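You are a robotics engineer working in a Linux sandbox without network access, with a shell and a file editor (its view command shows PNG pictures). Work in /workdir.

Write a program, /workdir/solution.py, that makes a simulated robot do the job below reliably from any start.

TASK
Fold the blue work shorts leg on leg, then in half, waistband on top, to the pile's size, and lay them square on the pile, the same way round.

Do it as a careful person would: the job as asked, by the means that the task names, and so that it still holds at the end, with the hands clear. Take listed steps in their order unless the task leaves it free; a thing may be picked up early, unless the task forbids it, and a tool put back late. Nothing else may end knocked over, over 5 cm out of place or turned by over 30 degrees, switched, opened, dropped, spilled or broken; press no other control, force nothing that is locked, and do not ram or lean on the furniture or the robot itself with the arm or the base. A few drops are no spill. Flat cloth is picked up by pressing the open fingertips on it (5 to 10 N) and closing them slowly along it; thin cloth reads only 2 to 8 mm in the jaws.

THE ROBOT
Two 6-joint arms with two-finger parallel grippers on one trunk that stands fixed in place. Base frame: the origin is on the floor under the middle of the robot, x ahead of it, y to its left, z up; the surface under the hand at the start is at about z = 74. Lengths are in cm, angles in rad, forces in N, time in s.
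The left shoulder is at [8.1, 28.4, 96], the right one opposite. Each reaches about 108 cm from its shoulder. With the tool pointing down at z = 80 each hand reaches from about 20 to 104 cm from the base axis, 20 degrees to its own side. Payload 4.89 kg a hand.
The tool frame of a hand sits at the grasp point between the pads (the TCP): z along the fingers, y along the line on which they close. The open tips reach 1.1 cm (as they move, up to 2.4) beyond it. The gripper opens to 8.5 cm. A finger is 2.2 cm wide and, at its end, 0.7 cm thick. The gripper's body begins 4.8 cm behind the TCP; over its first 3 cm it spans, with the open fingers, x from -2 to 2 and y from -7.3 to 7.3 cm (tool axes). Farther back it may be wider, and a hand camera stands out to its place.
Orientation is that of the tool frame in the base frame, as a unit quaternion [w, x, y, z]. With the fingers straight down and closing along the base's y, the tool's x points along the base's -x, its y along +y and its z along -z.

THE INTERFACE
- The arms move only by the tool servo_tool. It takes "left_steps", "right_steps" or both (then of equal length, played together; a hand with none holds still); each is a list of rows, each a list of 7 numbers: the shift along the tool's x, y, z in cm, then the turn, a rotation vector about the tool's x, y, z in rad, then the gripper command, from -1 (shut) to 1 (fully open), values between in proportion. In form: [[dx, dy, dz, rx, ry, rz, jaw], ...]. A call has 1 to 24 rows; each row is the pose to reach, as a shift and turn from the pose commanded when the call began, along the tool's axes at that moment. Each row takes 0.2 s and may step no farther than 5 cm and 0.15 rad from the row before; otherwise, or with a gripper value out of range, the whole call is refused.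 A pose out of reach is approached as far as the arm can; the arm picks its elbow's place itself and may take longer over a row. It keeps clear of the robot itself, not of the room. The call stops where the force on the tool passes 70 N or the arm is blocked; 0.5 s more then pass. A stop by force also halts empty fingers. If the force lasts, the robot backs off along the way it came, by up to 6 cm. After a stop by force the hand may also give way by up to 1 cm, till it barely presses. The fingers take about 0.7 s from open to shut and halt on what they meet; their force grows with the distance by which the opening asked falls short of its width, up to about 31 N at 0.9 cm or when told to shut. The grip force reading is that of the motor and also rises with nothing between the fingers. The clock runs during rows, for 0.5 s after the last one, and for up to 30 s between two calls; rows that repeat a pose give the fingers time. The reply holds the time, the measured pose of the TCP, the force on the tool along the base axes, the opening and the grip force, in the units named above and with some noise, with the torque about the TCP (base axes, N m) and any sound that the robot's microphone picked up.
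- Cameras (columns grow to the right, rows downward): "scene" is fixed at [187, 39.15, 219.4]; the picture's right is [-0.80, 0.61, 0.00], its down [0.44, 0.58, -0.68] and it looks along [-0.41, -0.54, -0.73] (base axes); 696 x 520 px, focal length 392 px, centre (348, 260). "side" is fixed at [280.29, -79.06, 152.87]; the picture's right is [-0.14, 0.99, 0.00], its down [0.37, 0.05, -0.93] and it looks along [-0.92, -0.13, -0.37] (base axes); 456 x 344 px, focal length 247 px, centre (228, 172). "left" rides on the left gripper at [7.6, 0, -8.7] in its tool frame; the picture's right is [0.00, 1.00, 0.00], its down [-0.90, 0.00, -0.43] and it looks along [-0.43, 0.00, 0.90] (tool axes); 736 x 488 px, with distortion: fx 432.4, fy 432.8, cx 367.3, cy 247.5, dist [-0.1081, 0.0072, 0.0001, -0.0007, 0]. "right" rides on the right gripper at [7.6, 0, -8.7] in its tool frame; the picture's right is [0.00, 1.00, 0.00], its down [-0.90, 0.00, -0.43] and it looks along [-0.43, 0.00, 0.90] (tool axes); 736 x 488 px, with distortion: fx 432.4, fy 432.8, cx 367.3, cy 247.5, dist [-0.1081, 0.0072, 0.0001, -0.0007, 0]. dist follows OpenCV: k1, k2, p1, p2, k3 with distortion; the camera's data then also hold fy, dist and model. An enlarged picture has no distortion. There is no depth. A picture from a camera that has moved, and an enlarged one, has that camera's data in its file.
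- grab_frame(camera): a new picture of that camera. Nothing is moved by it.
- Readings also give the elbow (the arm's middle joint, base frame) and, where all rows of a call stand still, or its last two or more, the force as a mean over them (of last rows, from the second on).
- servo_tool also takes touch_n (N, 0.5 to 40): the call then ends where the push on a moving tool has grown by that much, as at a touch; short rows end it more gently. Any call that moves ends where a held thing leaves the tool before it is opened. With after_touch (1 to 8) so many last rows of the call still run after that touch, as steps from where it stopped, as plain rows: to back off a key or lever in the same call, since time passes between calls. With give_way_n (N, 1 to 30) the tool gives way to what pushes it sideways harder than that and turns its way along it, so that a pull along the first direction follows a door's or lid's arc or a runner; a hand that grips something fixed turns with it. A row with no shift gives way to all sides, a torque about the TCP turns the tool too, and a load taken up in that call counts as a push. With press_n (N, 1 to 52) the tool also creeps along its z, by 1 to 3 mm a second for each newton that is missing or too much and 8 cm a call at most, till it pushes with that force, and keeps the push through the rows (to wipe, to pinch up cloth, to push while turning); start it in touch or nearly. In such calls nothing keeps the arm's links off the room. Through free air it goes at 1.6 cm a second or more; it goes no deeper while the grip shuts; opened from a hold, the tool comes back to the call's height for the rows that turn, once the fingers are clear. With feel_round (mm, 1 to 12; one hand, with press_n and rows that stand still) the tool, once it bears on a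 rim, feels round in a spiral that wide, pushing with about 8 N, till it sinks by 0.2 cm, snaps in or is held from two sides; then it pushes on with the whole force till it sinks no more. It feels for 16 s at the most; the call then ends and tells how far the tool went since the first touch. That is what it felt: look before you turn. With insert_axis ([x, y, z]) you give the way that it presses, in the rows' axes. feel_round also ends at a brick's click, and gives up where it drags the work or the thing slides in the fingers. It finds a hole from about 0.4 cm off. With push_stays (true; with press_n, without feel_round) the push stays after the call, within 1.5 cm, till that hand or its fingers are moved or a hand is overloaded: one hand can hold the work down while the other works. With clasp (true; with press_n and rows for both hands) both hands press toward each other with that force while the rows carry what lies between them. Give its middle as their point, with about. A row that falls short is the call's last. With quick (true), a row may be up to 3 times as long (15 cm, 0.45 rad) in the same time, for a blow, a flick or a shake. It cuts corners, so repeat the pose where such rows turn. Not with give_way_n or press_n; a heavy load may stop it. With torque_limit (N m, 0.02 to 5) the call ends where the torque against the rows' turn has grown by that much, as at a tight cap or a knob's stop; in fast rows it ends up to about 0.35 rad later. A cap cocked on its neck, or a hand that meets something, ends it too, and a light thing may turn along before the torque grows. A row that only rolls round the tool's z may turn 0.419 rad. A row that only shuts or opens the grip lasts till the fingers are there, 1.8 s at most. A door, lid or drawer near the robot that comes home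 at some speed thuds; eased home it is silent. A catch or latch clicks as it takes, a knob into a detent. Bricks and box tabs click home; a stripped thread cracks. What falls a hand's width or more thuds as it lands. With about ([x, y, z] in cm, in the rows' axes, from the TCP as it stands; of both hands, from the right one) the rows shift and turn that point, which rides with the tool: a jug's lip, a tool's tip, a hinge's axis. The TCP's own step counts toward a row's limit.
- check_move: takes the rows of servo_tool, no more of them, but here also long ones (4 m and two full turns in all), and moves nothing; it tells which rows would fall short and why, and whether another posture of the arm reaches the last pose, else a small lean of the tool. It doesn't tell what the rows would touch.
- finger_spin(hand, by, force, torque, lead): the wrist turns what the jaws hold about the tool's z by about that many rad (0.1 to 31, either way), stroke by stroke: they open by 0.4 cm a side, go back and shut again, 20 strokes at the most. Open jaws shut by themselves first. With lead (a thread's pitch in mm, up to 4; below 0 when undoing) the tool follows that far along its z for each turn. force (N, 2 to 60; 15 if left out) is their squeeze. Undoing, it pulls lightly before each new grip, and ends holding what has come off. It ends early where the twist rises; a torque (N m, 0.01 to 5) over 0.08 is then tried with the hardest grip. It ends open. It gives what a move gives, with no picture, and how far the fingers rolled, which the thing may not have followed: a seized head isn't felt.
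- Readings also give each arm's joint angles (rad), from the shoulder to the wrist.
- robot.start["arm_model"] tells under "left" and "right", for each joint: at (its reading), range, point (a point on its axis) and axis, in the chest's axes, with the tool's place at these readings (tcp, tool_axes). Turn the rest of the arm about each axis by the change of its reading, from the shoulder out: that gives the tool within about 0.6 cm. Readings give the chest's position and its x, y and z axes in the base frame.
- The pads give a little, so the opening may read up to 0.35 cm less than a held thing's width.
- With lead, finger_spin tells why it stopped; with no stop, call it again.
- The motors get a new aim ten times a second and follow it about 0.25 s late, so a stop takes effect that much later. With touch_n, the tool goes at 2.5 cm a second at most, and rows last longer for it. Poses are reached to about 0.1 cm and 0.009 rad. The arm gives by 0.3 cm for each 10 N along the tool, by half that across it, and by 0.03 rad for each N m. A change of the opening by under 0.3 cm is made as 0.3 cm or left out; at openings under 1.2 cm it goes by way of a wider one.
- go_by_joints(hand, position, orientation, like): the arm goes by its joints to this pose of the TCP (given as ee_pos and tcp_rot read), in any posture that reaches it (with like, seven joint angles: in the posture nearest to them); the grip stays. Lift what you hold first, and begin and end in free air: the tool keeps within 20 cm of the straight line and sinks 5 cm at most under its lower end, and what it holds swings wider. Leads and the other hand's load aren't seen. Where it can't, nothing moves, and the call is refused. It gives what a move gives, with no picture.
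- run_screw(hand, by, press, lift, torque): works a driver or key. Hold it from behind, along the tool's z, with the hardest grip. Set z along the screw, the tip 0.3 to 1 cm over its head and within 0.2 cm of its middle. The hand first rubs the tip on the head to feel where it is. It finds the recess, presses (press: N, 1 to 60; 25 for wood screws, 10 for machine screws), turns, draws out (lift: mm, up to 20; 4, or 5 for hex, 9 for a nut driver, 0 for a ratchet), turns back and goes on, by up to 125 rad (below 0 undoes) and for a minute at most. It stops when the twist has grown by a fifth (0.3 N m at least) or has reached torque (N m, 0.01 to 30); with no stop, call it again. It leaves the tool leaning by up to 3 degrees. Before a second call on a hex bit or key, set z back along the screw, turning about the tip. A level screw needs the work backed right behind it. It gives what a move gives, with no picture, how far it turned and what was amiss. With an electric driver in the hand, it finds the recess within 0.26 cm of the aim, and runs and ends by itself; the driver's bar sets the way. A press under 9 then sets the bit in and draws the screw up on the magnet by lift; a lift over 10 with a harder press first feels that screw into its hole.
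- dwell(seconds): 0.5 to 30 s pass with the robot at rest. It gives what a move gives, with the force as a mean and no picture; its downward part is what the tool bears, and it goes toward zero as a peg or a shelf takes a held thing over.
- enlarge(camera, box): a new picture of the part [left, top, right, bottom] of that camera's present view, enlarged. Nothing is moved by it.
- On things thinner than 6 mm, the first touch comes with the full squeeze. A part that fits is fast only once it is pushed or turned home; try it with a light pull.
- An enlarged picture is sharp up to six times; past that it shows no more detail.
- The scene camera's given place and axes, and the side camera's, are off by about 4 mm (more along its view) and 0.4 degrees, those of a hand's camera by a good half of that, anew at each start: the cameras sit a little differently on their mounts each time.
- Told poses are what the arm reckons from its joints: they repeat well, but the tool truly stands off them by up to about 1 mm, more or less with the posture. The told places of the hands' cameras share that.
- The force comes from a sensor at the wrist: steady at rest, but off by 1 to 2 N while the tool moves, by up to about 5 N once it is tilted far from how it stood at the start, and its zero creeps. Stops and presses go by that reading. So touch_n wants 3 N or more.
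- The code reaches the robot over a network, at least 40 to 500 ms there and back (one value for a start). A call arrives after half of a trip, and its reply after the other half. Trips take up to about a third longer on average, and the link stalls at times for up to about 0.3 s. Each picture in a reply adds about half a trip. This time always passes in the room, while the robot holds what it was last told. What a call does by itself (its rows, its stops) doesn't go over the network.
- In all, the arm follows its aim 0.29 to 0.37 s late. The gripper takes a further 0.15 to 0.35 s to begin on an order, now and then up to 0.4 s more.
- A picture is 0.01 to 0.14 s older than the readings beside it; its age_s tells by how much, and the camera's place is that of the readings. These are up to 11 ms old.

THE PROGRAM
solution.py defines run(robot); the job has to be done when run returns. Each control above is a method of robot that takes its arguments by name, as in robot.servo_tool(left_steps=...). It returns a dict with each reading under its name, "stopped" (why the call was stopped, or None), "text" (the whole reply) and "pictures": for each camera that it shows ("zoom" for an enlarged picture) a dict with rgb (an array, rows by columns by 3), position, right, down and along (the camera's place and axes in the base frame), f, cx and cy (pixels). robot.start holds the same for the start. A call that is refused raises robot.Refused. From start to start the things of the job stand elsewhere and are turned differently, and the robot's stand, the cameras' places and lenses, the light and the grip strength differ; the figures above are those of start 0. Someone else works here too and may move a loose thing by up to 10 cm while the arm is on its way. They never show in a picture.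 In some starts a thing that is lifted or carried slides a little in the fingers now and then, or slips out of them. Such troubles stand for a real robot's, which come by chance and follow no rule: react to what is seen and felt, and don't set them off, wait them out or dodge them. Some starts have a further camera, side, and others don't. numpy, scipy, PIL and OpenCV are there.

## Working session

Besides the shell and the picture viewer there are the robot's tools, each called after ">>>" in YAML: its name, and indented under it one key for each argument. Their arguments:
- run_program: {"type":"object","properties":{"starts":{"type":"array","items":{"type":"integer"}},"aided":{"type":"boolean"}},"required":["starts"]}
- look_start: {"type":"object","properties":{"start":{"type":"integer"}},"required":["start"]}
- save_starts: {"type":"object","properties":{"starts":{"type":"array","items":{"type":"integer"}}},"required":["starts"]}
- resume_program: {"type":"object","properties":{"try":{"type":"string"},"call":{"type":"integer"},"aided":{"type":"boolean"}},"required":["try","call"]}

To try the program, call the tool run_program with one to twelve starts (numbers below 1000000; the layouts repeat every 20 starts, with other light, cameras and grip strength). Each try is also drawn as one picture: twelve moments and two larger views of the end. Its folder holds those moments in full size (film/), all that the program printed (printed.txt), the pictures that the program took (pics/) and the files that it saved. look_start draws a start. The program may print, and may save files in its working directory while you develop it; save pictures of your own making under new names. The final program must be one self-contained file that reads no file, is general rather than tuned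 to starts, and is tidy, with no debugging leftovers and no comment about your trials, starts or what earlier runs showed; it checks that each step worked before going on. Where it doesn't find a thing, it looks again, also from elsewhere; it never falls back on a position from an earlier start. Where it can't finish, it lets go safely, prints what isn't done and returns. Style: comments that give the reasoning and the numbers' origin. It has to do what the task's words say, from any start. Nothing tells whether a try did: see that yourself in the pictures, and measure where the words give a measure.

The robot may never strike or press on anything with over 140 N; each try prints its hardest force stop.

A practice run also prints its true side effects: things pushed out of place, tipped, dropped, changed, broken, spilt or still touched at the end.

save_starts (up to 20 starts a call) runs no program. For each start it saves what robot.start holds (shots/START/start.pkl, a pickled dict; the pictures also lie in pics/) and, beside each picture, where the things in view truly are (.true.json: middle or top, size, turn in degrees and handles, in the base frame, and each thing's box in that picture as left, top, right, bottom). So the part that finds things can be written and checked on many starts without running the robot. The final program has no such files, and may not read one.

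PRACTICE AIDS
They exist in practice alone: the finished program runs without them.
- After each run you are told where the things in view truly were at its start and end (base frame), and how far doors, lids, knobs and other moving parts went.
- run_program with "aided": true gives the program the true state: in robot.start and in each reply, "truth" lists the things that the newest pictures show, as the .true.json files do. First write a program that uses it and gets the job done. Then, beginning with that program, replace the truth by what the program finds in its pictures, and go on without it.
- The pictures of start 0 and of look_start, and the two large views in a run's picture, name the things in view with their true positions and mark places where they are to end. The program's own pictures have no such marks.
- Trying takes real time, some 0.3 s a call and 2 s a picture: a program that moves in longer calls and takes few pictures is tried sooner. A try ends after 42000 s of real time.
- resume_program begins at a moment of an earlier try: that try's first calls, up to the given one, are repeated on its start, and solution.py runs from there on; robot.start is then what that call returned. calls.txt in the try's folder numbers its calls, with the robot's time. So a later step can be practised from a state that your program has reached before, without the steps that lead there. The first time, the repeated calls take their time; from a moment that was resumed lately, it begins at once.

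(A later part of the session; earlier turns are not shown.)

```bash
cd /workdir && cat src/d_job.py
```

```text
# ---------------------------------------------------------------- finding things

LOOK_Z = TABLE + 42     # a hand camera sees 50 x 70 cm from here, over all that stands about


def look_pose(frame, u, v, z=LOOK_Z):
    """The camera looks 25 degrees past the fingers; this lean takes most of that back."""
    return Pose(frame.point(u, v, z), frame.rot * attitude(0, 15), OPEN)


def rise_and_go(arms, goals):
    """Up first, so that the way across passes over everything on the table."""
    stops = {}
    for hand, goal in goals.items():
        now = arms.pose[hand]
        up = max(0, min(goal.at[2], TABLE + 30) - now.at[2])
        stops[hand] = [shifted(now, np.append(0.3 * (goal.at - now.at)[:2], up)), goal]
    return arms.try_go(stops)


def shorts_hints(arms):
    """Where to look for the shorts: large blue patches in the room's cameras, then a sweep."""
    for camera in ("scene", "side"):
        if camera in arms.robot.start["pictures"]:
            for shape in shapes([arms.view(camera)], "blue", (60, 0), TABLE, 60)[:1]:
                if shape.area > 800:    # a third of the open shorts, should an arm hide the rest
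                    yield shape.cells.mean(axis=0)
    yield from ((50, 0), (50, 30), (50, -30), (70, 0))


def find_shorts(arms, last_seen=None):
    """Measure the open shorts with both hand cameras, each over one half."""
    for middle in itertools.chain([] if last_seen is None else [last_seen], shorts_hints(arms)):
        for _ in range(2):
            place = Frame(*middle)
            rise_and_go(arms, {"left": look_pose(place, -3, 16), "right": look_pose(place, -3, -16)})
            found = shapes([arms.view(hand) for hand in HANDS], "blue", middle, TABLE + CLOTH)
            if not found or found[0].area < 400:
                break
            if found[0].seen > 0.85:
                shorts = Shorts(found[0])
                if shorts.skew > 1 or not shorts.length > 30:
                    raise Unfinished("the blue shorts don't lie flat and open")
                return shorts
            middle = found[0].cells.mean(axis=0)    # partly out of sight: look again from there
    raise Unfinished("the blue shorts were not found")


def find_pile(arms, places):
    """Measure the pile with the right hand's camera, searching round the places in turn."""
    def candidate(views, middle, z):
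        # About half as wide and long as the open shorts; the flat carton is larger.
        found = [s for s in shapes(views, "beige", middle, z, 40) if 250 < s.area < 1100]
        return min(found, key=lambda s: np.linalg.norm(s.cells.mean(axis=0) - middle), default=None)

    def view_from(middle, v):
        rise_and_go(arms, {"right": look_pose(Frame(*middle), 6, v, LOOK_Z + 4)})
        return arms.view("right")

    for place in places:
        shape = candidate([view_from(place, 0)], place, TABLE + 2)
        if shape is None:
            continue
        middle = shape.cells.mean(axis=0)
        views = [view_from(middle, v) for v in (7, -7)]
        level = height_of(views, "beige", middle)
        shape = candidate(views, middle, level)
        if shape is not None and shape.seen > 0.85 and level > TABLE + 0.8:
            pile = Pile(shape, level)
            if 20 < pile.length < 36 and 22 < pile.width < 40:
                return pile
    raise Unfinished("the pile was not found")


def pile_places(first):
    """A first guess, then the table round it, one camera's width apart."""
    return [np.add(first, step) for step in ((0, 0), (0, -22), (22, 0), (22, 25), (22, -22))]


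def lies_as_seen(arms, outline, frame, z):
    """Do the hand cameras show the cloth's edges where they were? Also gives those edges."""
    rims = {}
    for hand in HANDS:
        found = shapes([arms.view(hand)], "blue", arms.pose[hand].at, z, 22)
        rims[hand] = found[0].rim if found else np.empty((0, 2))
    rim = np.vstack(list(rims.values()))
    return len(rim) > 60 and np.percentile(misfit(outline, frame, rim), 70) < 1.2, rims


# ---------------------------------------------------------------- pinching

def press(arms, **manner):
    """Press the open tips on the cloth, till both hands feel the table under it."""
    for _ in range(3):
        stopped = arms.play({hand: [arms.pose[hand]] * 5 for hand in HANDS}, **manner)
        if stopped:
            raise Unfinished(f"pressing on the cloth was stopped ({stopped})")
        if all(arms.reading[hand + "_wrist_force"][2] > 4 for hand in HANDS):
            return
    raise Unfinished("the hands find no table under the cloth")


def pinch(arms, inward, **manner):
    """Shut slowly while pressing; inward moves each hand by that share of the closing."""
    ways = {}
    for hand in HANDS:
        start = arms.pose[hand]
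        ways[hand] = []
        for gap in [*np.linspace(start.gap, 0.4, 8)[1:], SHUT, SHUT]:
            # The tips grow longer as they shut, so the hand draws back by as much.
            back = start.rot.apply([0, 0, tip_length(start.gap) - tip_length(gap)])
            shift = back + inward[hand] * (start.gap - max(gap, 0.4))
            # The jaws can't be set finely under 1.2 cm, so from there they are just shut.
            ways[hand].append(shifted(start, shift, gap if gap > 1.2 else SHUT))
    arms.play(ways, **manner)
    return all(arms.holds(hand) for hand in HANDS)


def let_go(arms, gap=4.0, rise=6.0):
    """Open where the hands are and draw them up out of the cloth."""
    now = arms.pose
    arms.play({hand: [shifted(now[hand], [0, 0, z], max(gap, now[hand].gap))
                      for z in (0.2, 0.4, 0.6, 1.5, 3, rise)] for hand in HANDS})


# ---------------------------------------------------------------- leg on leg

EDGE_GAP = 3.4      # opening for a pinch at the edge; a wider one leaves a flap turned over
OVERSHOOT = 0.5     # the top half needs this much more way, for the bend below the tips
EDGE_YAW = {"left": 0, "right": 0}


def edge_grasp(shorts, hand, u, edge, lean):
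    """Tips just over the cloth, the outer one 3 mm outside its left edge."""
    rot = shorts.frame.rot * attitude(EDGE_YAW[hand], lean)
    point = shorts.frame.point(u, edge, TABLE + 0.7) + rot.apply([0, 0.3 - EDGE_GAP / 2, 0])
    return touching(point, rot, EDGE_GAP)


def arc_over(frame, hand, start, roll):
    """From a pinch on the left half to its mirror image on the right half.

    The arc is flatter than a half circle, so that the cloth stays slack and the lower
    half isn't pulled. The hand rolls its wrist ahead of the cloth on the way, which
    also takes it clear of the other arm, and ends with the tips 2 cm over the table."""
    u, v = frame.to_own(start.at[:2])
    way = []
    for share in np.linspace(0, 1, 25)[1:]:
        swing = np.pi * share
        at = frame.point(u, v * np.cos(swing) - OVERSHOOT * share,
                         start.at[2] + 0.65 * v * abs(np.sin(swing)) ** 1.3 + 1.9 * share)
        rolled = turn("x", np.interp(share, [0, 0.25, 0.7, 1], [0, roll, roll, 0]))
        rolled = rolled * turn("z", EDGE_YAW[hand] * (np.cos(swing) - 1))
        way.append(Pose(at, frame.rot * rolled * frame.rot.inv() * start.rot, SHUT))
    return way


def wipe_out(frame, start, sign):
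    """Open a little and go out over the edge, which lays the pinched strip flat.

    The tips stay just over the cloth; any lower they would drag the top layer."""
    return [shifted(start, frame.rot.apply([0, sign * out, up]), 2.5) for out, up in
            ((0, 0), (1, 0), (2, 0.1), (3, 0.3), (4, 0.8), (4.5, 2), (4.5, 4))]


def fold_legs(arms, shorts):
    """Lay the left half on the right half. False: not done, the shorts lie open again."""
    frame = shorts.frame
    # Near enough to the hem and to the waistband that the corners follow the hands.
    spots = {"left": shorts.length - 8.5, "right": 3.5}
    options = {hand: [] for hand in HANDS}
    for hand, usual in (("left", 20), ("right", 35)):
        for lean, roll in itertools.product((0, 8, -8, 16, -16, 24, -24), (usual, usual - 20)):
            grasp = edge_grasp(shorts, hand, spots[hand], shorts.edge(spots[hand]), lean)
            arc = arc_over(frame, hand, grasp, roll)
            poses = [shifted(grasp, [0, 0, 3]), grasp, *arc[2::3], wipe_out(frame, arc[-1], -1)[-1]]
            options[hand].append((0.04 * abs(lean) + 0.02 * (usual - roll), (lean, roll), poses))
    choice, room = arms.reach.choose(options)
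    if room < -1:
        raise Unfinished("the arms can't reach round the shorts where they lie")

    def grasps(edges):
        return {h: edge_grasp(shorts, h, spots[h], edges[h], choice[h][0]) for h in HANDS}

    # The right hand comes in low and from the side, under the left arm.
    edges = {hand: shorts.edge(spots[hand]) for hand in HANDS}
    left, right = (shifted(pose, [0, 0, 3]) for pose in grasps(edges).values())
    arms.go({"left": [shifted(left, [0, 0, 14]), shifted(left, [0, 0, 3]), left],
             "right": [Pose(right.at + [4, -30, 10], turn("x", 20) * right.rot, EDGE_GAP),
                       Pose(right.at + [0, -8, 2], turn("x", 15) * right.rot, EDGE_GAP), right]})
    unmoved, rims = lies_as_seen(arms, shorts.outline, frame, TABLE + CLOTH)
    if not unmoved:
        return False
    for hand, u in spots.items():       # from so near, the edge is seen to 1 mm
        near = side(frame.to_own(rims[hand]), 1, 1, u - 1.5, u + 1.5)[0]
        if abs(near - edges[hand]) < 1.2:
            edges[hand] = near
    arms.go({hand: [pose] for hand, pose in grasps(edges).items()}, step=1.5)
    press(arms, press_n=7)
    # The inner tip stays put while the outer one scoops the edge toward it.
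    inward = {hand: arms.pose[hand].rot.apply([0, -0.5, 0]) for hand in HANDS}
    if not (lies_as_seen(arms, shorts.outline, frame, TABLE + CLOTH)[0]
            and pinch(arms, inward, press_n=7)):
        let_go(arms, EDGE_GAP, 4)
        return False
    arcs = {hand: arc_over(frame, hand, arms.pose[hand], choice[hand][1]) for hand in HANDS}
    stopped = arms.play(arcs)
    if stopped or not all(arms.holds(hand) for hand in HANDS):
        raise Unfinished(f"the left leg was lost on the way ({stopped})")
    arms.play({hand: wipe_out(frame, arms.pose[hand], -1) for hand in HANDS})
    return True


class Packet:
    """The shorts folded leg on leg. Its frame lies at the hem, on the centre fold."""

    def __init__(self, shape, shorts):
        self.length, self.width = shorts.length, shorts.half_width
        crotch = shorts.outline[np.abs(shorts.outline[:, 1]) < 0.3, 0].min()
        fold = np.column_stack([np.arange(crotch, self.length, CELL)] * 2) * [1, 0]
        half = np.vstack([shorts.outline[shorts.outline[:, 1] < 0], fold])
        self.frame = match(half, shorts.frame, shape.rim)
        self.outline = self.frame.to_own(shape.rim)
        # Where both halves lie true on each other, the outline is that of one half.
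        self.error = np.percentile(misfit(half, self.frame, shape.rim), 98)
        self.left = side(self.outline, 1, 1, crotch + 2, self.length - 2)[0]

    def right(self, u):
        return side(self.outline, 1, -1, u - 1.5, u + 1.5)[0]


def find_packet(arms, shorts, frame):
    """Look at the once folded shorts with the left hand's camera, and check the fold."""
    for _ in range(3):
        # The narrow waist half is to show in the gap between the fingers.
        rise_and_go(arms, {"left": look_pose(frame, 21, -12), "right": look_pose(frame, 21, -52)})
        found = shapes([arms.view("left")], "blue", frame.to_base([24, -15]), TABLE + 2 * CLOTH)
        if not found:
            break
        packet = Packet(found[0], shorts)
        if found[0].seen > 0.85:
            if packet.error > 2.5:
                raise Unfinished("the legs don't lie true on each other")
            return packet
        frame = packet.frame
    raise Unfinished("the folded shorts were not found again")


# ---------------------------------------------------------------- in half and onto the pile

FOLD_GAP = 6.0      # wide enough to gather all four layers
CAMERA_SIDE = {"left": 90, "right": -90}    # yaw: closing along u, cameras facing each other
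INSET = 3.7         # of the pinches from the packet's sides, so that the corners hardly droop
BITE = 2.2          # the fold's rim comes to lie this far behind the tips
# Path of the tips (u, height over the pile) in hanging lengths; see lay_way().
TRAIL = ((1.05, 1.0), (0.97, 0.68), (0.6, 0.42), (0.27, 0.16))
LAST_HEIGHT = 2.0


def fold_grasp(packet, hand, drop, lean):
    """Tips just over the second fold line. The wrists lean outward, away from each other."""
    u = packet.length - drop
    v = packet.left - INSET - 0.5 if hand == "left" else packet.right(u) + INSET - 0.5
    rot = packet.frame.rot * attitude(CAMERA_SIDE[hand], lean)
    return touching(packet.frame.point(u, v, TABLE + 1.3), rot, FOLD_GAP), v


def lay_way(pile, hand, v, drop, lean, pitch):
    """Poses from hanging over the pile's far edge to lying down at its near edge.

    The hands first go nearly straight down, till both hanging parts lie on the pile,
    and then toward the robot, dragging them taut. The fingers start out pointing ahead,
    which spares reach and keeps the wrists from what stands behind the pile, and end at
    the given pitch."""
    tips = [(u * drop, h * drop) for u, h in TRAIL] + [(BITE, LAST_HEIGHT)]
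    way = []
    for (u, height), share in zip(tips, (0, 0.1, 0.6, 1, 1)):
        ahead = turn("y", -(25 + (pitch - 25) * share))
        rot = pile.frame.rot * ahead * attitude(CAMERA_SIDE[hand], lean)
        way.append(touching(pile.frame.point(u, v, pile.top + height), rot, SHUT))
    return way


def release_way(pile, start, back):
    """Open with the far finger staying put, then back over the fold and up."""
    return [shifted(start, pile.frame.rot.apply([ahead - share * back, 0, up]), 3.5)
            for share, ahead, up in ((0.15, 0, 0), (0.35, 0, 0), (0.6, 0, 0.2), (0.85, 0, 0.6),
                                     (1, 0.7, 1.8), (0.9, 2.5, 3.5), (0.8, 5, 5))]


def plan_lay(arms, pile, offsets, drop, leans, grasps):
    """Choose each hand's lean, last pitch and way back, as the arms have room."""
    options = {hand: [] for hand in HANDS}
    for hand in HANDS:
        for lean, pitch, back in itertools.product(leans[hand], (25, 10, -5, -20), (4, 0)):
            way = lay_way(pile, hand, offsets[hand], drop, lean, pitch)
            poses = [*grasps(hand, lean), *way, *release_way(pile, way[-1], back)[3:5]]
            cost = 0.03 * abs(lean - 40) + 0.03 * (25 - pitch) + 0.2 * (4 - back)
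            options[hand].append((cost, (lean, pitch, back), poses))
    choice, room = arms.reach.choose(options)
    if room < -1:
        raise Unfinished("the arms can't reach the pile where it lies")
    return choice


def fold_onto_pile(arms, packet, pile):
    """Fold in half and lay on the pile. False: not begun, the packet lies as it did."""
    drop = pile.length - 0.5      # the round of the fold adds about that much
    # The packet is a little wider than the pile looks from above: share the difference.
    shift = (packet.width - pile.width) * 0.3 - packet.left
    offsets = {hand: fold_grasp(packet, hand, drop, 40)[1] + shift for hand in HANDS}

    def grasps(hand, lean):
        grasp = fold_grasp(packet, hand, drop, lean)[0]
        return [grasp, shifted(grasp, [0, 0, drop])]

    choice = plan_lay(arms, pile, offsets, drop, {"left": (40, 50), "right": (40, 30)}, grasps)
    grasp = {hand: fold_grasp(packet, hand, drop, choice[hand][0])[0] for hand in HANDS}
    arms.go({hand: [shifted(pose, [0, 0, 12])] for hand, pose in grasp.items()})
    if not lies_as_seen(arms, packet.outline, packet.frame, TABLE + 2 * CLOTH)[0]:
        return False
    arms.go({hand: [shifted(pose, [0, 0, 3]), pose] for hand, pose in grasp.items()}, step=3)
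    down = np.mean([pose.rot.inv().apply([0, 0, -1]) for pose in grasp.values()], axis=0)
    manner = {"press_n": 8, "insert_axis": [float(x) for x in down / np.linalg.norm(down)]}
    press(arms, **manner)
    if not pinch(arms, {hand: np.zeros(3) for hand in HANDS}, **manner):
        let_go(arms, FOLD_GAP)
        return False

    def ways():
        return {h: lay_way(pile, h, offsets[h], drop, *choice[h][:2]) for h in HANDS}

    def carry(stops, step):
        trouble = arms.try_go(stops, step)
        if trouble or not all(arms.holds(hand) for hand in HANDS):
            raise Unfinished(f"the shorts slipped or the arms were held up ({trouble})")

    hover = {hand: way[0] for hand, way in ways().items()}
    carry({hand: [shifted(pose, [0, 0, 2]), shifted(pose, [0, 0, hover[hand].at[2] - pose.at[2]])]
           for hand, pose in arms.pose.items()}, 3)
    # Easing in and out keeps the hanging ends from swinging.
    ease = (1 - np.cos(np.linspace(0, np.pi, 21)[1:])) / 2
    carry({hand: between(arms.pose[hand], hover[hand], ease) for hand in HANDS}, 4.8)
    carry({hand: way[1:] for hand, way in ways().items()}, 1.9)
    arms.play({hand: release_way(pile, arms.pose[hand], choice[hand][2]) for hand in HANDS})
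    return True


def inspect(arms, pile):
    """Take the hands away and measure how the shorts lie on the pile."""
    left, right = arms.pose["left"], arms.pose["right"]
    arms.try_go({"left": [shifted(left, [10, 6, 5]), shifted(left, [22, 30, 20], OPEN)],
                 "right": [shifted(right, [8, 0, 6]), shifted(right, [12, 0, 22], OPEN)]})
    rise_and_go(arms, {"right": look_pose(Frame(*pile.middle), 6, 0, LOOK_Z + 4)})
    found = shapes([arms.view("right")], "blue", pile.middle, pile.top + 1, 35)
    if not found:
        raise Unfinished("the shorts aren't seen on the pile")
    low, high = np.percentile(pile.frame.to_own(found[0].rim), [0.5, 99.5], axis=0)
    return {"near": -low[0], "far": high[0] - pile.length,
            "left": high[1], "right": -low[1] - pile.width}


def do_job(arms):
    shorts = find_shorts(arms)
    pile = find_pile(arms, pile_places(shorts.frame.to_base([15, -shorts.half_width - 25])))
    if not pile.waistband_far or max(abs(shorts.frame.yaw), abs(pile.frame.yaw)) > 30:
        raise Unfinished("the shorts and the pile are turned too far from each other")
    for _ in range(4):
        if fold_legs(arms, shorts):
            break
        shorts = find_shorts(arms, shorts.frame.to_base([shorts.length / 2, 0]))
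    else:
        raise Unfinished("the left leg could not be picked up")
    frame = shorts.frame
    for _ in range(4):
        packet = find_packet(arms, shorts, frame)
        pile = find_pile(arms, pile_places(pile.middle))
        if fold_onto_pile(arms, packet, pile):
            break
        frame = packet.frame
    else:
        raise Unfinished("the folded legs could not be picked up")
    print(inspect(arms, pile))


def run(robot):
    arms = Arms(robot)
    try:
        do_job(arms)
    except (Unfinished, robot.Refused) as why:
        print(f"Not done: {why}.")
        let_go(arms)
```

```bash
cd /workdir && cat src/z_dev.py; cat src/v.py; cat dev/fin.py; cat dev/t3.py; cat dev/mock.py; ls runs
```

```text
# ======== development overlay
import time as _t
np.set_printoptions(precision=2, suppress=True, linewidth=200)
def _truth(robot, tag, cam='scene'):
    rep = robot.grab_frame(camera=cam)
    t = rep.get('truth')
    if t is None: return
    t = t['things'] if isinstance(t, dict) else t
    for o in t:
        if 'blue work' in o['name']:
            print('  TRUTH', tag, o['own_corners'], 'neck', o['neck'], 'top', o['top_z'], flush=True)
def _zoom(robot, P, half=35):
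    c = robot.start['pictures'].get('scene') or _S['scene']; d = np.array(P, float) - c['position']; z = d @ c['along']
    u = d @ c['right'] / z * c['f'] + c['cx']; v = d @ c['down'] / z * c['f'] + c['cy']; r = half / z * c['f']
    Hh, W = c['rgb'].shape[:2]
    robot.enlarge(camera='scene', box=[int(max(0, u - r)), int(max(0, v - r * .75)), int(min(W, u + r)), int(min(Hh, v + r * .75))])
_play = Arms.play
def _play2(self, ways, **m):
    import inspect as I
    r = _play(self, ways, **m); l = self.reading
    who = [f.function for f in I.stack()[1:4] if f.function not in ('try_go', 'go')][0]
    off = max(np.linalg.norm(self.pose[h].at - w[-1].at) for h, w in ways.items())
    if r or who not in ('rise_and_go',) or off > .5:
        print(f"[{who}] t={l['time']} {r or ''} off={off:.1f}", *[f"| {l[h+'_ee_pos']} F={l[h+'_wrist_force']} w={l[h+'_gripper_width']}" for h in ways], flush=True)
    ex = [x for x in l['text'].split('\n') if any(k in x for k in ('short', 'sound', 'slid', 'slip', 'left the'))]
    if ex: print('   !', ex, flush=True)
    if who in ('carry', 'fold_legs', 'fold_onto_pile', 'smooth') and any(self.pose[h].gap < 3.6 for h in ways) and l['left_gripper_width'] < 3.9 and not (who == 'fold_legs' and self.pose['left'].gap > 3):
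        _truth(self.robot, who); _zoom(self.robot, (self.pose['left'].at + self.pose['right'].at) / 2 * [1, 1, 0] + [3, 0, 82])
    return r
Arms.play = _play2
_choose = Reach.choose
def _choose2(self, o):
    t = _t.process_time(); r = _choose(self, o); print('choose', r[0], round(r[1], 1), f'cpu {_t.process_time()-t:.1f}', flush=True); return r
Reach.choose = _choose2
def _wrap(name, show):
    f = globals()[name]
    def g(*a, **k):
        r = f(*a, **k); print(name, show(r), flush=True); return r
    globals()[name] = g
_fr = lambda f: f'{f.origin} {f.yaw:.1f}'
_wrap('find_shorts', lambda s: f'{_fr(s.frame)} L{s.length:.1f} hw{s.half_width:.1f} skew{s.skew:.2f}')
_wrap('find_pile', lambda p: f'{_fr(p.frame)} L{p.length:.1f} W{p.width:.1f} top{p.top:.1f} {p.waistband_far}')
_wrap('find_packet', lambda p: f'{_fr(p.frame)} err{p.error:.2f} left{p.left:.2f} right{p.right(21):.2f} {p.right(3):.2f}')
_wrap('lies_as_seen', lambda r: (r[0], [len(x) for x in r[1].values()]))
_run = run
def run(robot):
    variant(robot); _run(robot)
    try:
        _truth(robot, 'end', 'right')
    except Exception as e: print(e)
def variant(robot): pass
def variant(robot):
    t=robot.start['truth']; t=t['things'] if isinstance(t,dict) else t
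    c=np.array([o for o in t if 'blue work' in o['name']][0]['own_corners']); m=(c[0]+c[1])/2
    if abs(m[0]-22.8)<.5 or abs(m[0]-25.5)<.2 and m[1]>3.5: EDGE_YAW.update(left=-16,right=-10)
    if abs(m[0]-30)<.1: EDGE_YAW.update(left=16,right=8)
    print(EDGE_YAW)
# usage: fin.py run-prefix : final view in the pile's true frame with its nominal box, the view after the first fold, and a scene zoom
import sys,glob,json,pickle,cv2,numpy as np
exec(open('/workdir/src/a_base.py').read()+open('/workdir/src/b_see.py').read())
LAY=pickle.load(open('/workdir/dev/lay.pkl','rb'))
def load(f):
    p={k:(np.array(v) if isinstance(v,list) else v) for k,v in json.load(open(f[:-4]+'.json')).items()}
    p['rgb']=cv2.imread(f)[...,::-1].copy(); return p
def warp(v,G,us,vs,z,s):
    U,W=np.meshgrid(np.arange(us[1],us[0],-1/s),np.arange(vs[1],vs[0],-1/s),indexing='ij')
    g=np.dstack([G.to_base(np.dstack([U,W])),np.full_like(U,z)]); im=cv2.remap(v.camera['rgb'],*v.project(g),cv2.INTER_CUBIC)[...,::-1].copy()
    return cv2.convertScaleAbs(im,alpha=1.25)
cols=[]
for d in sorted(sum((glob.glob(f'/workdir/runs/{a}*') for a in sys.argv[1:]),[])):
    n=int(d.split('start')[-1].split('_')[0]); T=LAY[n%20]; G=Frame(*T[3:]); F=Frame(*T[:3])
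    fs=sorted(glob.glob(d+'/pics/*_right.png')); v=View(load(fs[-1])); im=warp(v,G,(-20,20),(-20,20),78.2,8)
    cv2.rectangle(im,(160-127,160-111),(160+127,160+111),(0,0,255),1); cv2.putText(im,d.split('/')[-1],(3,14),0,.5,(0,0,255),1)
    sh=shapes([v],'blue',T[3:5],78.2,22)
    if sh:
        lo,hi=np.percentile(G.to_own(sh[0].rim),[.3,99.7],axis=0); print(d.split('/')[-1],f'out near {-13.9-lo[0]:.1f} far {hi[0]-13.9:.1f} left {hi[1]-15.85:.1f} right {-15.85-lo[1]:.1f} size {hi[0]-lo[0]:.1f} x {hi[1]-lo[1]:.1f}')
    ls=[f for f in sorted(glob.glob(d+'/pics/*_left.png')) if '/000_' not in f and load(f)['position'][2]>120 and F.to_own(load(f)['position'][:2])[1]<0]
    im2=np.zeros((432,320,3),'u1')
    if ls:
        im2=warp(View(load(ls[-1])),F,(-3,51),(-35,5),75,8); im2[::4,40]=(0,255,255)
    zs=sorted(glob.glob(d+'/pics/*_zoom.png')); im3=cv2.resize(cv2.imread(zs[-1]),(320,240),interpolation=cv2.INTER_AREA) if zs else np.zeros((240,320,3),'u1')
    cols.append(np.vstack([im,im2,im3]))
cols+=[cols[0]*0]*(-len(cols)%6 if len(cols)>6 else 0)
cv2.imwrite('/workdir/dev/a.png',np.vstack([np.hstack(cols[i:i+6]) for i in range(0,len(cols),6)]))
exec(open('/workdir/dev/t1.py').read().split("if __name__")[0])
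import json
def pose(o):
    h=o[1]; q=o[3][h+'_tcp_rot']
    return Pose(np.array(o[3][h+'_ee_pos']),Rotation.from_quat([*q[1:],q[0]]),o[3][h+'_gripper_width'])
def offset(v,p,show=None):
    ys=np.arange(-8,8.001,.02); zs=np.arange(tip_length(p.gap)+.6,-2.5,-.02)
    Y,Z=np.meshgrid(ys,zs); g=p.at+p.rot.apply(np.stack([np.full(Y.size,1.1),Y.ravel(),Z.ravel()],1))
    im=cv2.remap(v.camera['rgb'],*v.project(g.reshape(*Y.shape,3)),1)
    dark=np.float32(cv2.GaussianBlur(im,(0,0),2).max(2)<55)
    sc=[(dark*np.roll(dark[:,::-1],k,1)).sum() for k in range(-80,81)]
    if show is not None: show.append(cv2.resize(np.vstack([im[...,::-1],np.dstack([dark*255]*3).astype('u1')]),None,fx=.5,fy=.5))
    return (np.argmax(sc)-80)*.01, max(sc)/dark.sum()
ims=[];R=[]
for d in sorted(glob.glob('/workdir/runs/007_start*')):
    out,st=pickle.load(open(d+'/survey.pkl','rb')); T=LAY[int(d[-2:])%20]; F=Frame(*T[:3]); vs=[V(o) for o in out[:5]]
    o=[offset(v,pose(x),ims if i<2 else None) for i,(v,x) in enumerate(zip(vs,out))]
    far=[side(F.to_own(shapes([vs[0]],'blue',F.to_base([22,0]),74.5)[0].rim),1,1,2,14)[0],side(F.to_own(shapes([vs[1]],'blue',F.to_base([22,0]),74.5)[0].rim),1,-1,2,14)[0]]
    near=[side(F.to_own(shapes([v],'blue',F.to_base([u,25]),74.5,14)[0].rim),1,1,u-1.5,u+1.5)[0] for v,u in zip(vs[3:],(39,3.5))]
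    print(d[-2:],' '.join(f'{a:5.2f}({b:.2f})' for a,b in o),np.round(far,2),np.round(near,2)); R.append([o[0][0],o[1][0],*far,*near])
R=np.array(R)
for k in range(4): print('std',R[:,2+k].std().round(2),'after',(R[:,2+k]-R[:,k%2]).std().round(2))
cv2.imwrite('/workdir/dev/a.png',np.vstack([np.hstack([x[:200] for x in ims[i:i+4]]) for i in range(0,16,4)]))
def load(f):
    p={k:(np.array(v) if isinstance(v,list) else v) for k,v in json.load(open(f[:-4]+'.json')).items()}
    p['rgb']=cv2.imread(f)[...,::-1].copy(); return p
for d in sorted(glob.glob('/workdir/runs/009*')):
    T=LAY[int(d.split('start')[1])%20]; fs=sorted(glob.glob(d+'/pics/*_right.png')); ps=[load(f) for f in fs]
    for a,b in zip(ps,ps[1:]):
        if abs(a['position'][1]-b['position'][1]-14)<.3 and abs(a['position'][0]-b['position'][0])<.3:
            vs=[View(a),View(b)]; res=[]; zs=np.arange(73,86,.2)
            for z in zs:
                g=level_grid(np.array(T[3:5])+[-1,2],z,10); P=[]
                for v in vs:
                    im=cv2.remap(cv2.GaussianBlur(v.camera['rgb'].mean(2).astype('f4'),(0,0),1),*v.project(g),1); P.append((im-cv2.GaussianBlur(im,(0,0),6)).ravel())
                res.append(np.corrcoef(*P)[0,1])
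            print(d[-7:],zs[np.argmax(res)].round(1),np.round(max(res),2),end='; ')
import sys,pickle,glob,time
src=''.join(open('/workdir/src/'+f).read() for f in ('a_base.py','b_see.py','c_move.py','d_job.py'))
exec(src); _g=dict(globals())
LAY=pickle.load(open('/workdir/dev/lay.pkl','rb'))
out,st0=pickle.load(open('/workdir/runs/007_start32/survey.pkl','rb'))
def V(o):
    h=o[1]; q=o[3][h+'_tcp_rot']
    return View(o[2],Pose(np.array(o[3][h+'_ee_pos']),Rotation.from_quat([*q[1:],q[0]]),o[3][h+'_gripper_width']))
vs=[V(o) for o in out[:3]]
S0=Shorts(shapes(vs[:2],'blue',(49,0),74.5)[0]); P0=Pile(shapes(vs[2:],'beige',(39,-52),76.3,30)[0],76.3)
class Mock:
    class Refused(Exception): pass
    def __init__(s,start):
        s.start=start; s.p={}; s.log=[]; s.t=0
        for h in HANDS:
            q=start[h+'_tcp_rot']; s.p[h]=Pose(np.array(start[h+'_ee_pos']),Rotation.from_quat([*q[1:],q[0]]),8.5)
    def servo_tool(s,left_steps=None,right_steps=None,**kw):
        import inspect as I
        who=[f.function for f in I.stack()[2:6] if f.function not in ('try_go','go','rise_and_go','view_from')][0]
        steps={'left':left_steps,'right':right_steps}; n=len(left_steps or right_steps); assert n<=24; tr={}; s.t+=.2*n+.7
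        for h in HANDS:
            b=s.p[h]; tr[h]=[]; prev=b
            assert steps[h] is None or len(steps[h])==n
            for r in steps[h] or [[0]*6+[b.gap/4.25-1]]*n:
                p=Pose(b.at+b.rot.apply(r[:3]),b.rot*Rotation.from_rotvec(r[3:6]),(r[6]+1)*4.25)
                assert np.linalg.norm(p.at-prev.at)<=5 and (p.rot.inv()*prev.rot).magnitude()<=.15,(who,h,np.linalg.norm(p.at-prev.at),(p.rot.inv()*prev.rot).magnitude())
                tr[h].append(p); prev=p
            s.p[h]=prev
        s.log.append((who,tr)); rep={'stopped':None}
        for h in HANDS:
            q=s.p[h].rot.as_quat(); rep.update({h+'_ee_pos':s.p[h].at+[0,0,.025*kw.get('press_n',0)],h+'_tcp_rot':[q[3],*q[:3]],h+'_gripper_width':max(s.p[h].gap,.6),h+'_wrist_force':[0,0,kw.get('press_n',0)]})
        return rep
import copy
def test(s,dS=(0,0,0),dP=(0,0,0)):
    global shapes,Shorts,Pile,Packet,lies_as_seen,height_of,shorts_hints
    T=LAY[s]; S=copy.copy(S0); S.frame=Frame(*(np.array(T[:3])+dS)); P=copy.copy(P0); G=Frame(*(np.array(T[3:])+dP)); P.frame=G.moved(-13.7,15.5,-1); P.middle=G.to_base([-1,2])
    def shapes(views,colour,middle,z,reach=0):
        if colour=='beige': return [Shape(700,np.array([P.middle]),P.frame.to_base(P.outline),1)]
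        if z>76: return [Shape(700,np.array([P.middle]),P.frame.to_base(P.outline),1)]
        return [Shape(2400,np.array([S.frame.to_base([23,0])]),S.frame.to_base(S.outline),1)]
    Shorts=lambda sh:S; Pile=lambda *a:P; height_of=lambda *a:76.3
    class Packet:
        def __init__(s,*a): s.frame=S.frame; s.length=48; s.width=31.5; s.error=0; s.left=.4; s.outline=S.outline
        def right(s,u): return -28.3
    lies_as_seen=lambda a,o,f,z:(True,{h:f.to_base(o) for h in HANDS})
    shorts_hints=lambda a:[S.frame.to_base([23,0])]
    Arms.view=lambda *a:None
    m=Mock(pickle.load(open(f'/workdir/shots/{s}/start.pkl','rb'))); ch=[]
    c0=_g['choose'] if 'choose' in _g else _g.setdefault('choose',Reach.choose)
    def c(self,o):
        t=time.time(); r=c0(self,o); ch.append((tuple(r[0].values()),round(float(r[1]),1),round(time.time()-t))); return r
    Reach.choose=c
    import io,contextlib
    f=io.StringIO()
    with contextlib.redirect_stdout(f): run(m)
    R=Reach(m.start); bad={}
    for who,tr in m.log:
        L={};fr={}
        for h in HANDS:
            a,free=R.solve(h,tr[h]); L[h]=R.links(h,a); fr[h]=min(free.min(),R.clearance(L[h],slice(6,10),L[h],slice(0,3)).min()-2)
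        fr['x']=R.clearance(L['left'],slice(0,10),L['right'],slice(0,10)).min()-1.3
        for k,v in fr.items():
            if v<.7: bad[who+':'+k[0]]=round(float(min(v,bad.get(who+':'+k[0],9))),1)
    print(s,f't{m.t:.0f}',ch,bad,[l for l in f.getvalue().split('\n') if 'Not' in l or 'not' in l],flush=True)
if __name__=='__main__':
    for s in map(int,sys.argv[1:]): test(s)
002_start0
003_start1
004_start1
005_start7
006_start7
007_start20
007_start23
007_start25
007_start26
007_start29
007_start30
007_start32
007_start34
007_start35
007_start36
007_start37
007_start38
008_start1
009_start1
009_start10
009_start15
009_start5
009_start7
009_start9
```

```bash
cd /workdir && python3 dev/fin.py 009; ls runs/009_start5 runs/009_start5/pics; cat runs/009_start5/printed.txt | cut -c1-260; cat start0/pics/000_scene.true.json 2>/dev/null | head -50
```

```text
009_start1 out near 1.1 far -0.3 left 0.9 right -0.2 size 28.6 x 32.4
009_start10 out near 2.2 far -0.7 left 1.1 right -1.5 size 29.2 x 31.3
009_start15 out near 1.3 far -0.5 left 1.9 right -0.6 size 28.6 x 33.0
009_start5 out near 1.2 far -0.3 left 0.6 right -0.4 size 28.7 x 31.9
009_start7 out near 3.9 far -16.4 left 5.3 right -34.4 size 15.3 x 2.6
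009_start9 out near 1.1 far -0.3 left 1.0 right -1.4 size 28.7 x 31.3
runs/009_start5:
calls.txt
film
film.png
pics
printed.txt
solution.py

runs/009_start5/pics:
000_left.json
000_left.png
000_right.json
000_right.png
000_scene.json
000_scene.png
000_side.json
000_side.png
001_scene.json
001_scene.png
003_left.json
003_left.png
004_right.json
004_right.png
007_right.json
007_right.png
009_right.json
009_right.png
011_right.json
011_right.png
015_left.json
015_left.png
016_right.json
016_right.png
020_left.json
020_left.png
021_right.json
021_right.png
025_scene.json
025_scene.png
026_zoom.json
026_zoom.png
028_scene.json
028_scene.png
029_zoom.json
029_zoom.png
031_left.json
031_left.png
034_right.json
034_right.png
036_right.json
036_right.png
038_right.json
038_right.png
041_left.json
041_left.png
042_right.json
042_right.png
048_scene.json
048_scene.png
049_zoom.json
049_zoom.png
051_scene.json
051_scene.png
052_zoom.json
052_zoom.png
055_scene.json
055_scene.png
056_zoom.json
056_zoom.png
058_scene.json
058_scene.png
059_zoom.json
059_zoom.png
063_right.json
063_right.png
064_right.json
064_right.png
{'left': 0, 'right': 0}
find_shorts [38.    3.53] -0.2 L47.2 hw31.3 skew0.19
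find_pile [ 35.89 -43.4 ] 4.7 L27.5 W30.3 top76.3 True
choose {'left': (-16, 20), 'right': (-8, 35)} 2.5 cpu 0.3
[fold_legs] t=17.4  off=0.1 | [77.17, 24.23, 80.15] F=[-0.1, -0.5, -0.8] w=3.36 | [42.39, 33.49, 80.05] F=[-0.1, 0.1, -0.1] w=3.41
lies_as_seen (np.True_, [308, 343])
[fold_legs] t=19.2  off=0.0 | [77.27, 25.03, 77.18] F=[0.1, -0.6, -1.4] w=3.36 | [42.3, 33.86, 77.04] F=[0.0, -0.6, 0.0] w=3.41
[press] t=20.9  off=0.7 | [77.49, 24.98, 76.71] F=[-1.2, -0.7, 6.6] w=3.41 | [42.43, 33.92, 76.61] F=[-1.9, -1.3, 7.7] w=3.43
lies_as_seen (np.True_, [177, 207])
[pinch] t=24.5  off=0.1 | [77.46, 23.5, 76.92] F=[0.1, -0.5, 6.2] w=0.24 | [42.46, 32.47, 76.71] F=[0.5, 0.9, 8.2] w=0.65
[fold_legs] t=30.0  off=0.3 | [77.23, -17.2, 78.33] F=[-1.8, -0.1, -0.5] w=0.24 | [42.19, -26.0, 78.14] F=[0.6, 0.8, -0.3] w=0.6
  TRUTH fold_legs [[38.5, -24.2, 76.1], [37.8, -27.8, 74.2], [85.8, -15.8, 74.4], [84.5, -17.1, 76.5]] neck [85.5, 2.0, 76.3] top 78.3
[fold_legs] t=32.8  off=0.0 | [77.21, -21.68, 82.34] F=[0.6, -0.6, -0.7] w=2.52 | [42.15, -30.51, 82.17] F=[-0.6, 0.0, -0.6] w=2.47
  TRUTH fold_legs [[38.2, -29.0, 75.5], [37.8, -27.8, 74.2], [85.8, -15.8, 74.3], [84.7, -17.4, 75.5]] neck [85.6, 2.1, 76.2] top 76.6
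find_packet [38.19  2.76] -0.6 err0.93 left-0.24 right-28.28 -31.52
find_pile [ 35.78 -43.42] 4.9 L27.6 W30.4 top76.1 True
choose {'left': (40, -5, 4), 'right': (40, 25, 4)} 2.3 cpu 0.5
[fold_onto_pile] t=46.5  off=0.1 | [58.34, -1.45, 89.4] F=[0.6, -1.0, -1.9] w=6.05 | [58.04, -22.98, 89.43] F=[-0.8, 0.6, -0.5] w=6.05
lies_as_seen (np.True_, [511, 469])
[fold_onto_pile] t=48.8  off=0.1 | [58.26, -1.54, 77.41] F=[-0.2, -0.8, -1.6] w=6.05 | [58.07, -22.95, 77.38] F=[-1.0, 0.7, -0.6] w=6.05
[press] t=50.5  off=1.1 | [58.31, -1.52, 76.49] F=[-1.9, -0.5, 10.5] w=6.12 | [58.11, -22.99, 76.47] F=[-2.0, 1.5, 8.3] w=6.07
[pinch] t=59.1  off=0.0 | [58.29, -1.2, 76.9] F=[-0.5, -2.7, 6.9] w=0.77 | [58.13, -23.34, 76.92] F=[-2.4, 1.9, 8.2] w=0.79
[carry] t=61.8  off=0.3 | [58.18, -1.24, 105.18] F=[-0.3, -2.1, -3.1] w=0.72 | [58.11, -23.27, 105.41] F=[-1.0, 1.5, -2.3] w=0.77
  TRUTH carry [[55.4, -28.7, 85.7], [57.3, -26.7, 83.6], [60.3, -14.7, 76.8], [62.3, -17.6, 78.7]] neck [63.7, 1.1, 78.3] top 105.5
[carry] t=66.8  off=0.1 | [63.34, -44.31, 105.46] F=[0.1, -1.4, -3.2] w=0.72 | [65.17, -66.38, 105.46] F=[-0.9, 2.9, -1.5] w=0.77
  TRUTH carry [[63.8, -71.5, 85.5], [66.1, -69.9, 83.8], [67.2, -57.2, 77.2], [70.3, -59.7, 79.2]] neck [68.8, -41.3, 78.8] top 105.7
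[carry] t=72.0  off=0.4 | [38.59, -46.38, 80.99] F=[2.7, -1.8, 3.4] w=0.77 | [39.11, -68.56, 80.58] F=[1.7, 2.9, 2.7] w=0.77
  TRUTH carry [[57.4, -72.6, 77.2], [59.1, -70.9, 77.6], [65.0, -57.6, 77.4], [64.6, -60.0, 78.6]] neck [63.0, -40.8, 79.5] top 81.2
[fold_onto_pile] t=74.5  off=0.4 | [40.27, -46.16, 85.65] F=[-0.6, -0.4, -2.1] w=3.48 | [40.9, -68.46, 85.53] F=[-1.3, 0.4, -0.4] w=3.48
  TRUTH fold_onto_pile [[57.2, -72.6, 77.3], [58.9, -70.9, 77.6], [64.6, -57.3, 77.5], [63.8, -59.3, 79.2]] neck [61.8, -40.5, 79.9] top 80.2
[inspect] t=77.9  off=0.1 | [62.29, -16.22, 105.75] F=[-0.4, -1.1, -1.0] w=8.52 | [52.96, -68.43, 107.53] F=[-1.1, 1.5, -1.1] w=8.47
{'near': np.float64(1.529926798978453), 'far': np.float64(0.07906196338158722), 'left': np.float64(1.3785675804365878), 'right': np.float64(0.7495539772606357)}
  TRUTH end [[57.2, -72.6, 77.3], [58.9, -70.9, 77.6], [64.6, -57.3, 77.5], [63.8, -59.3, 79.2]] neck [61.8, -40.5, 79.9] top 80.2
```

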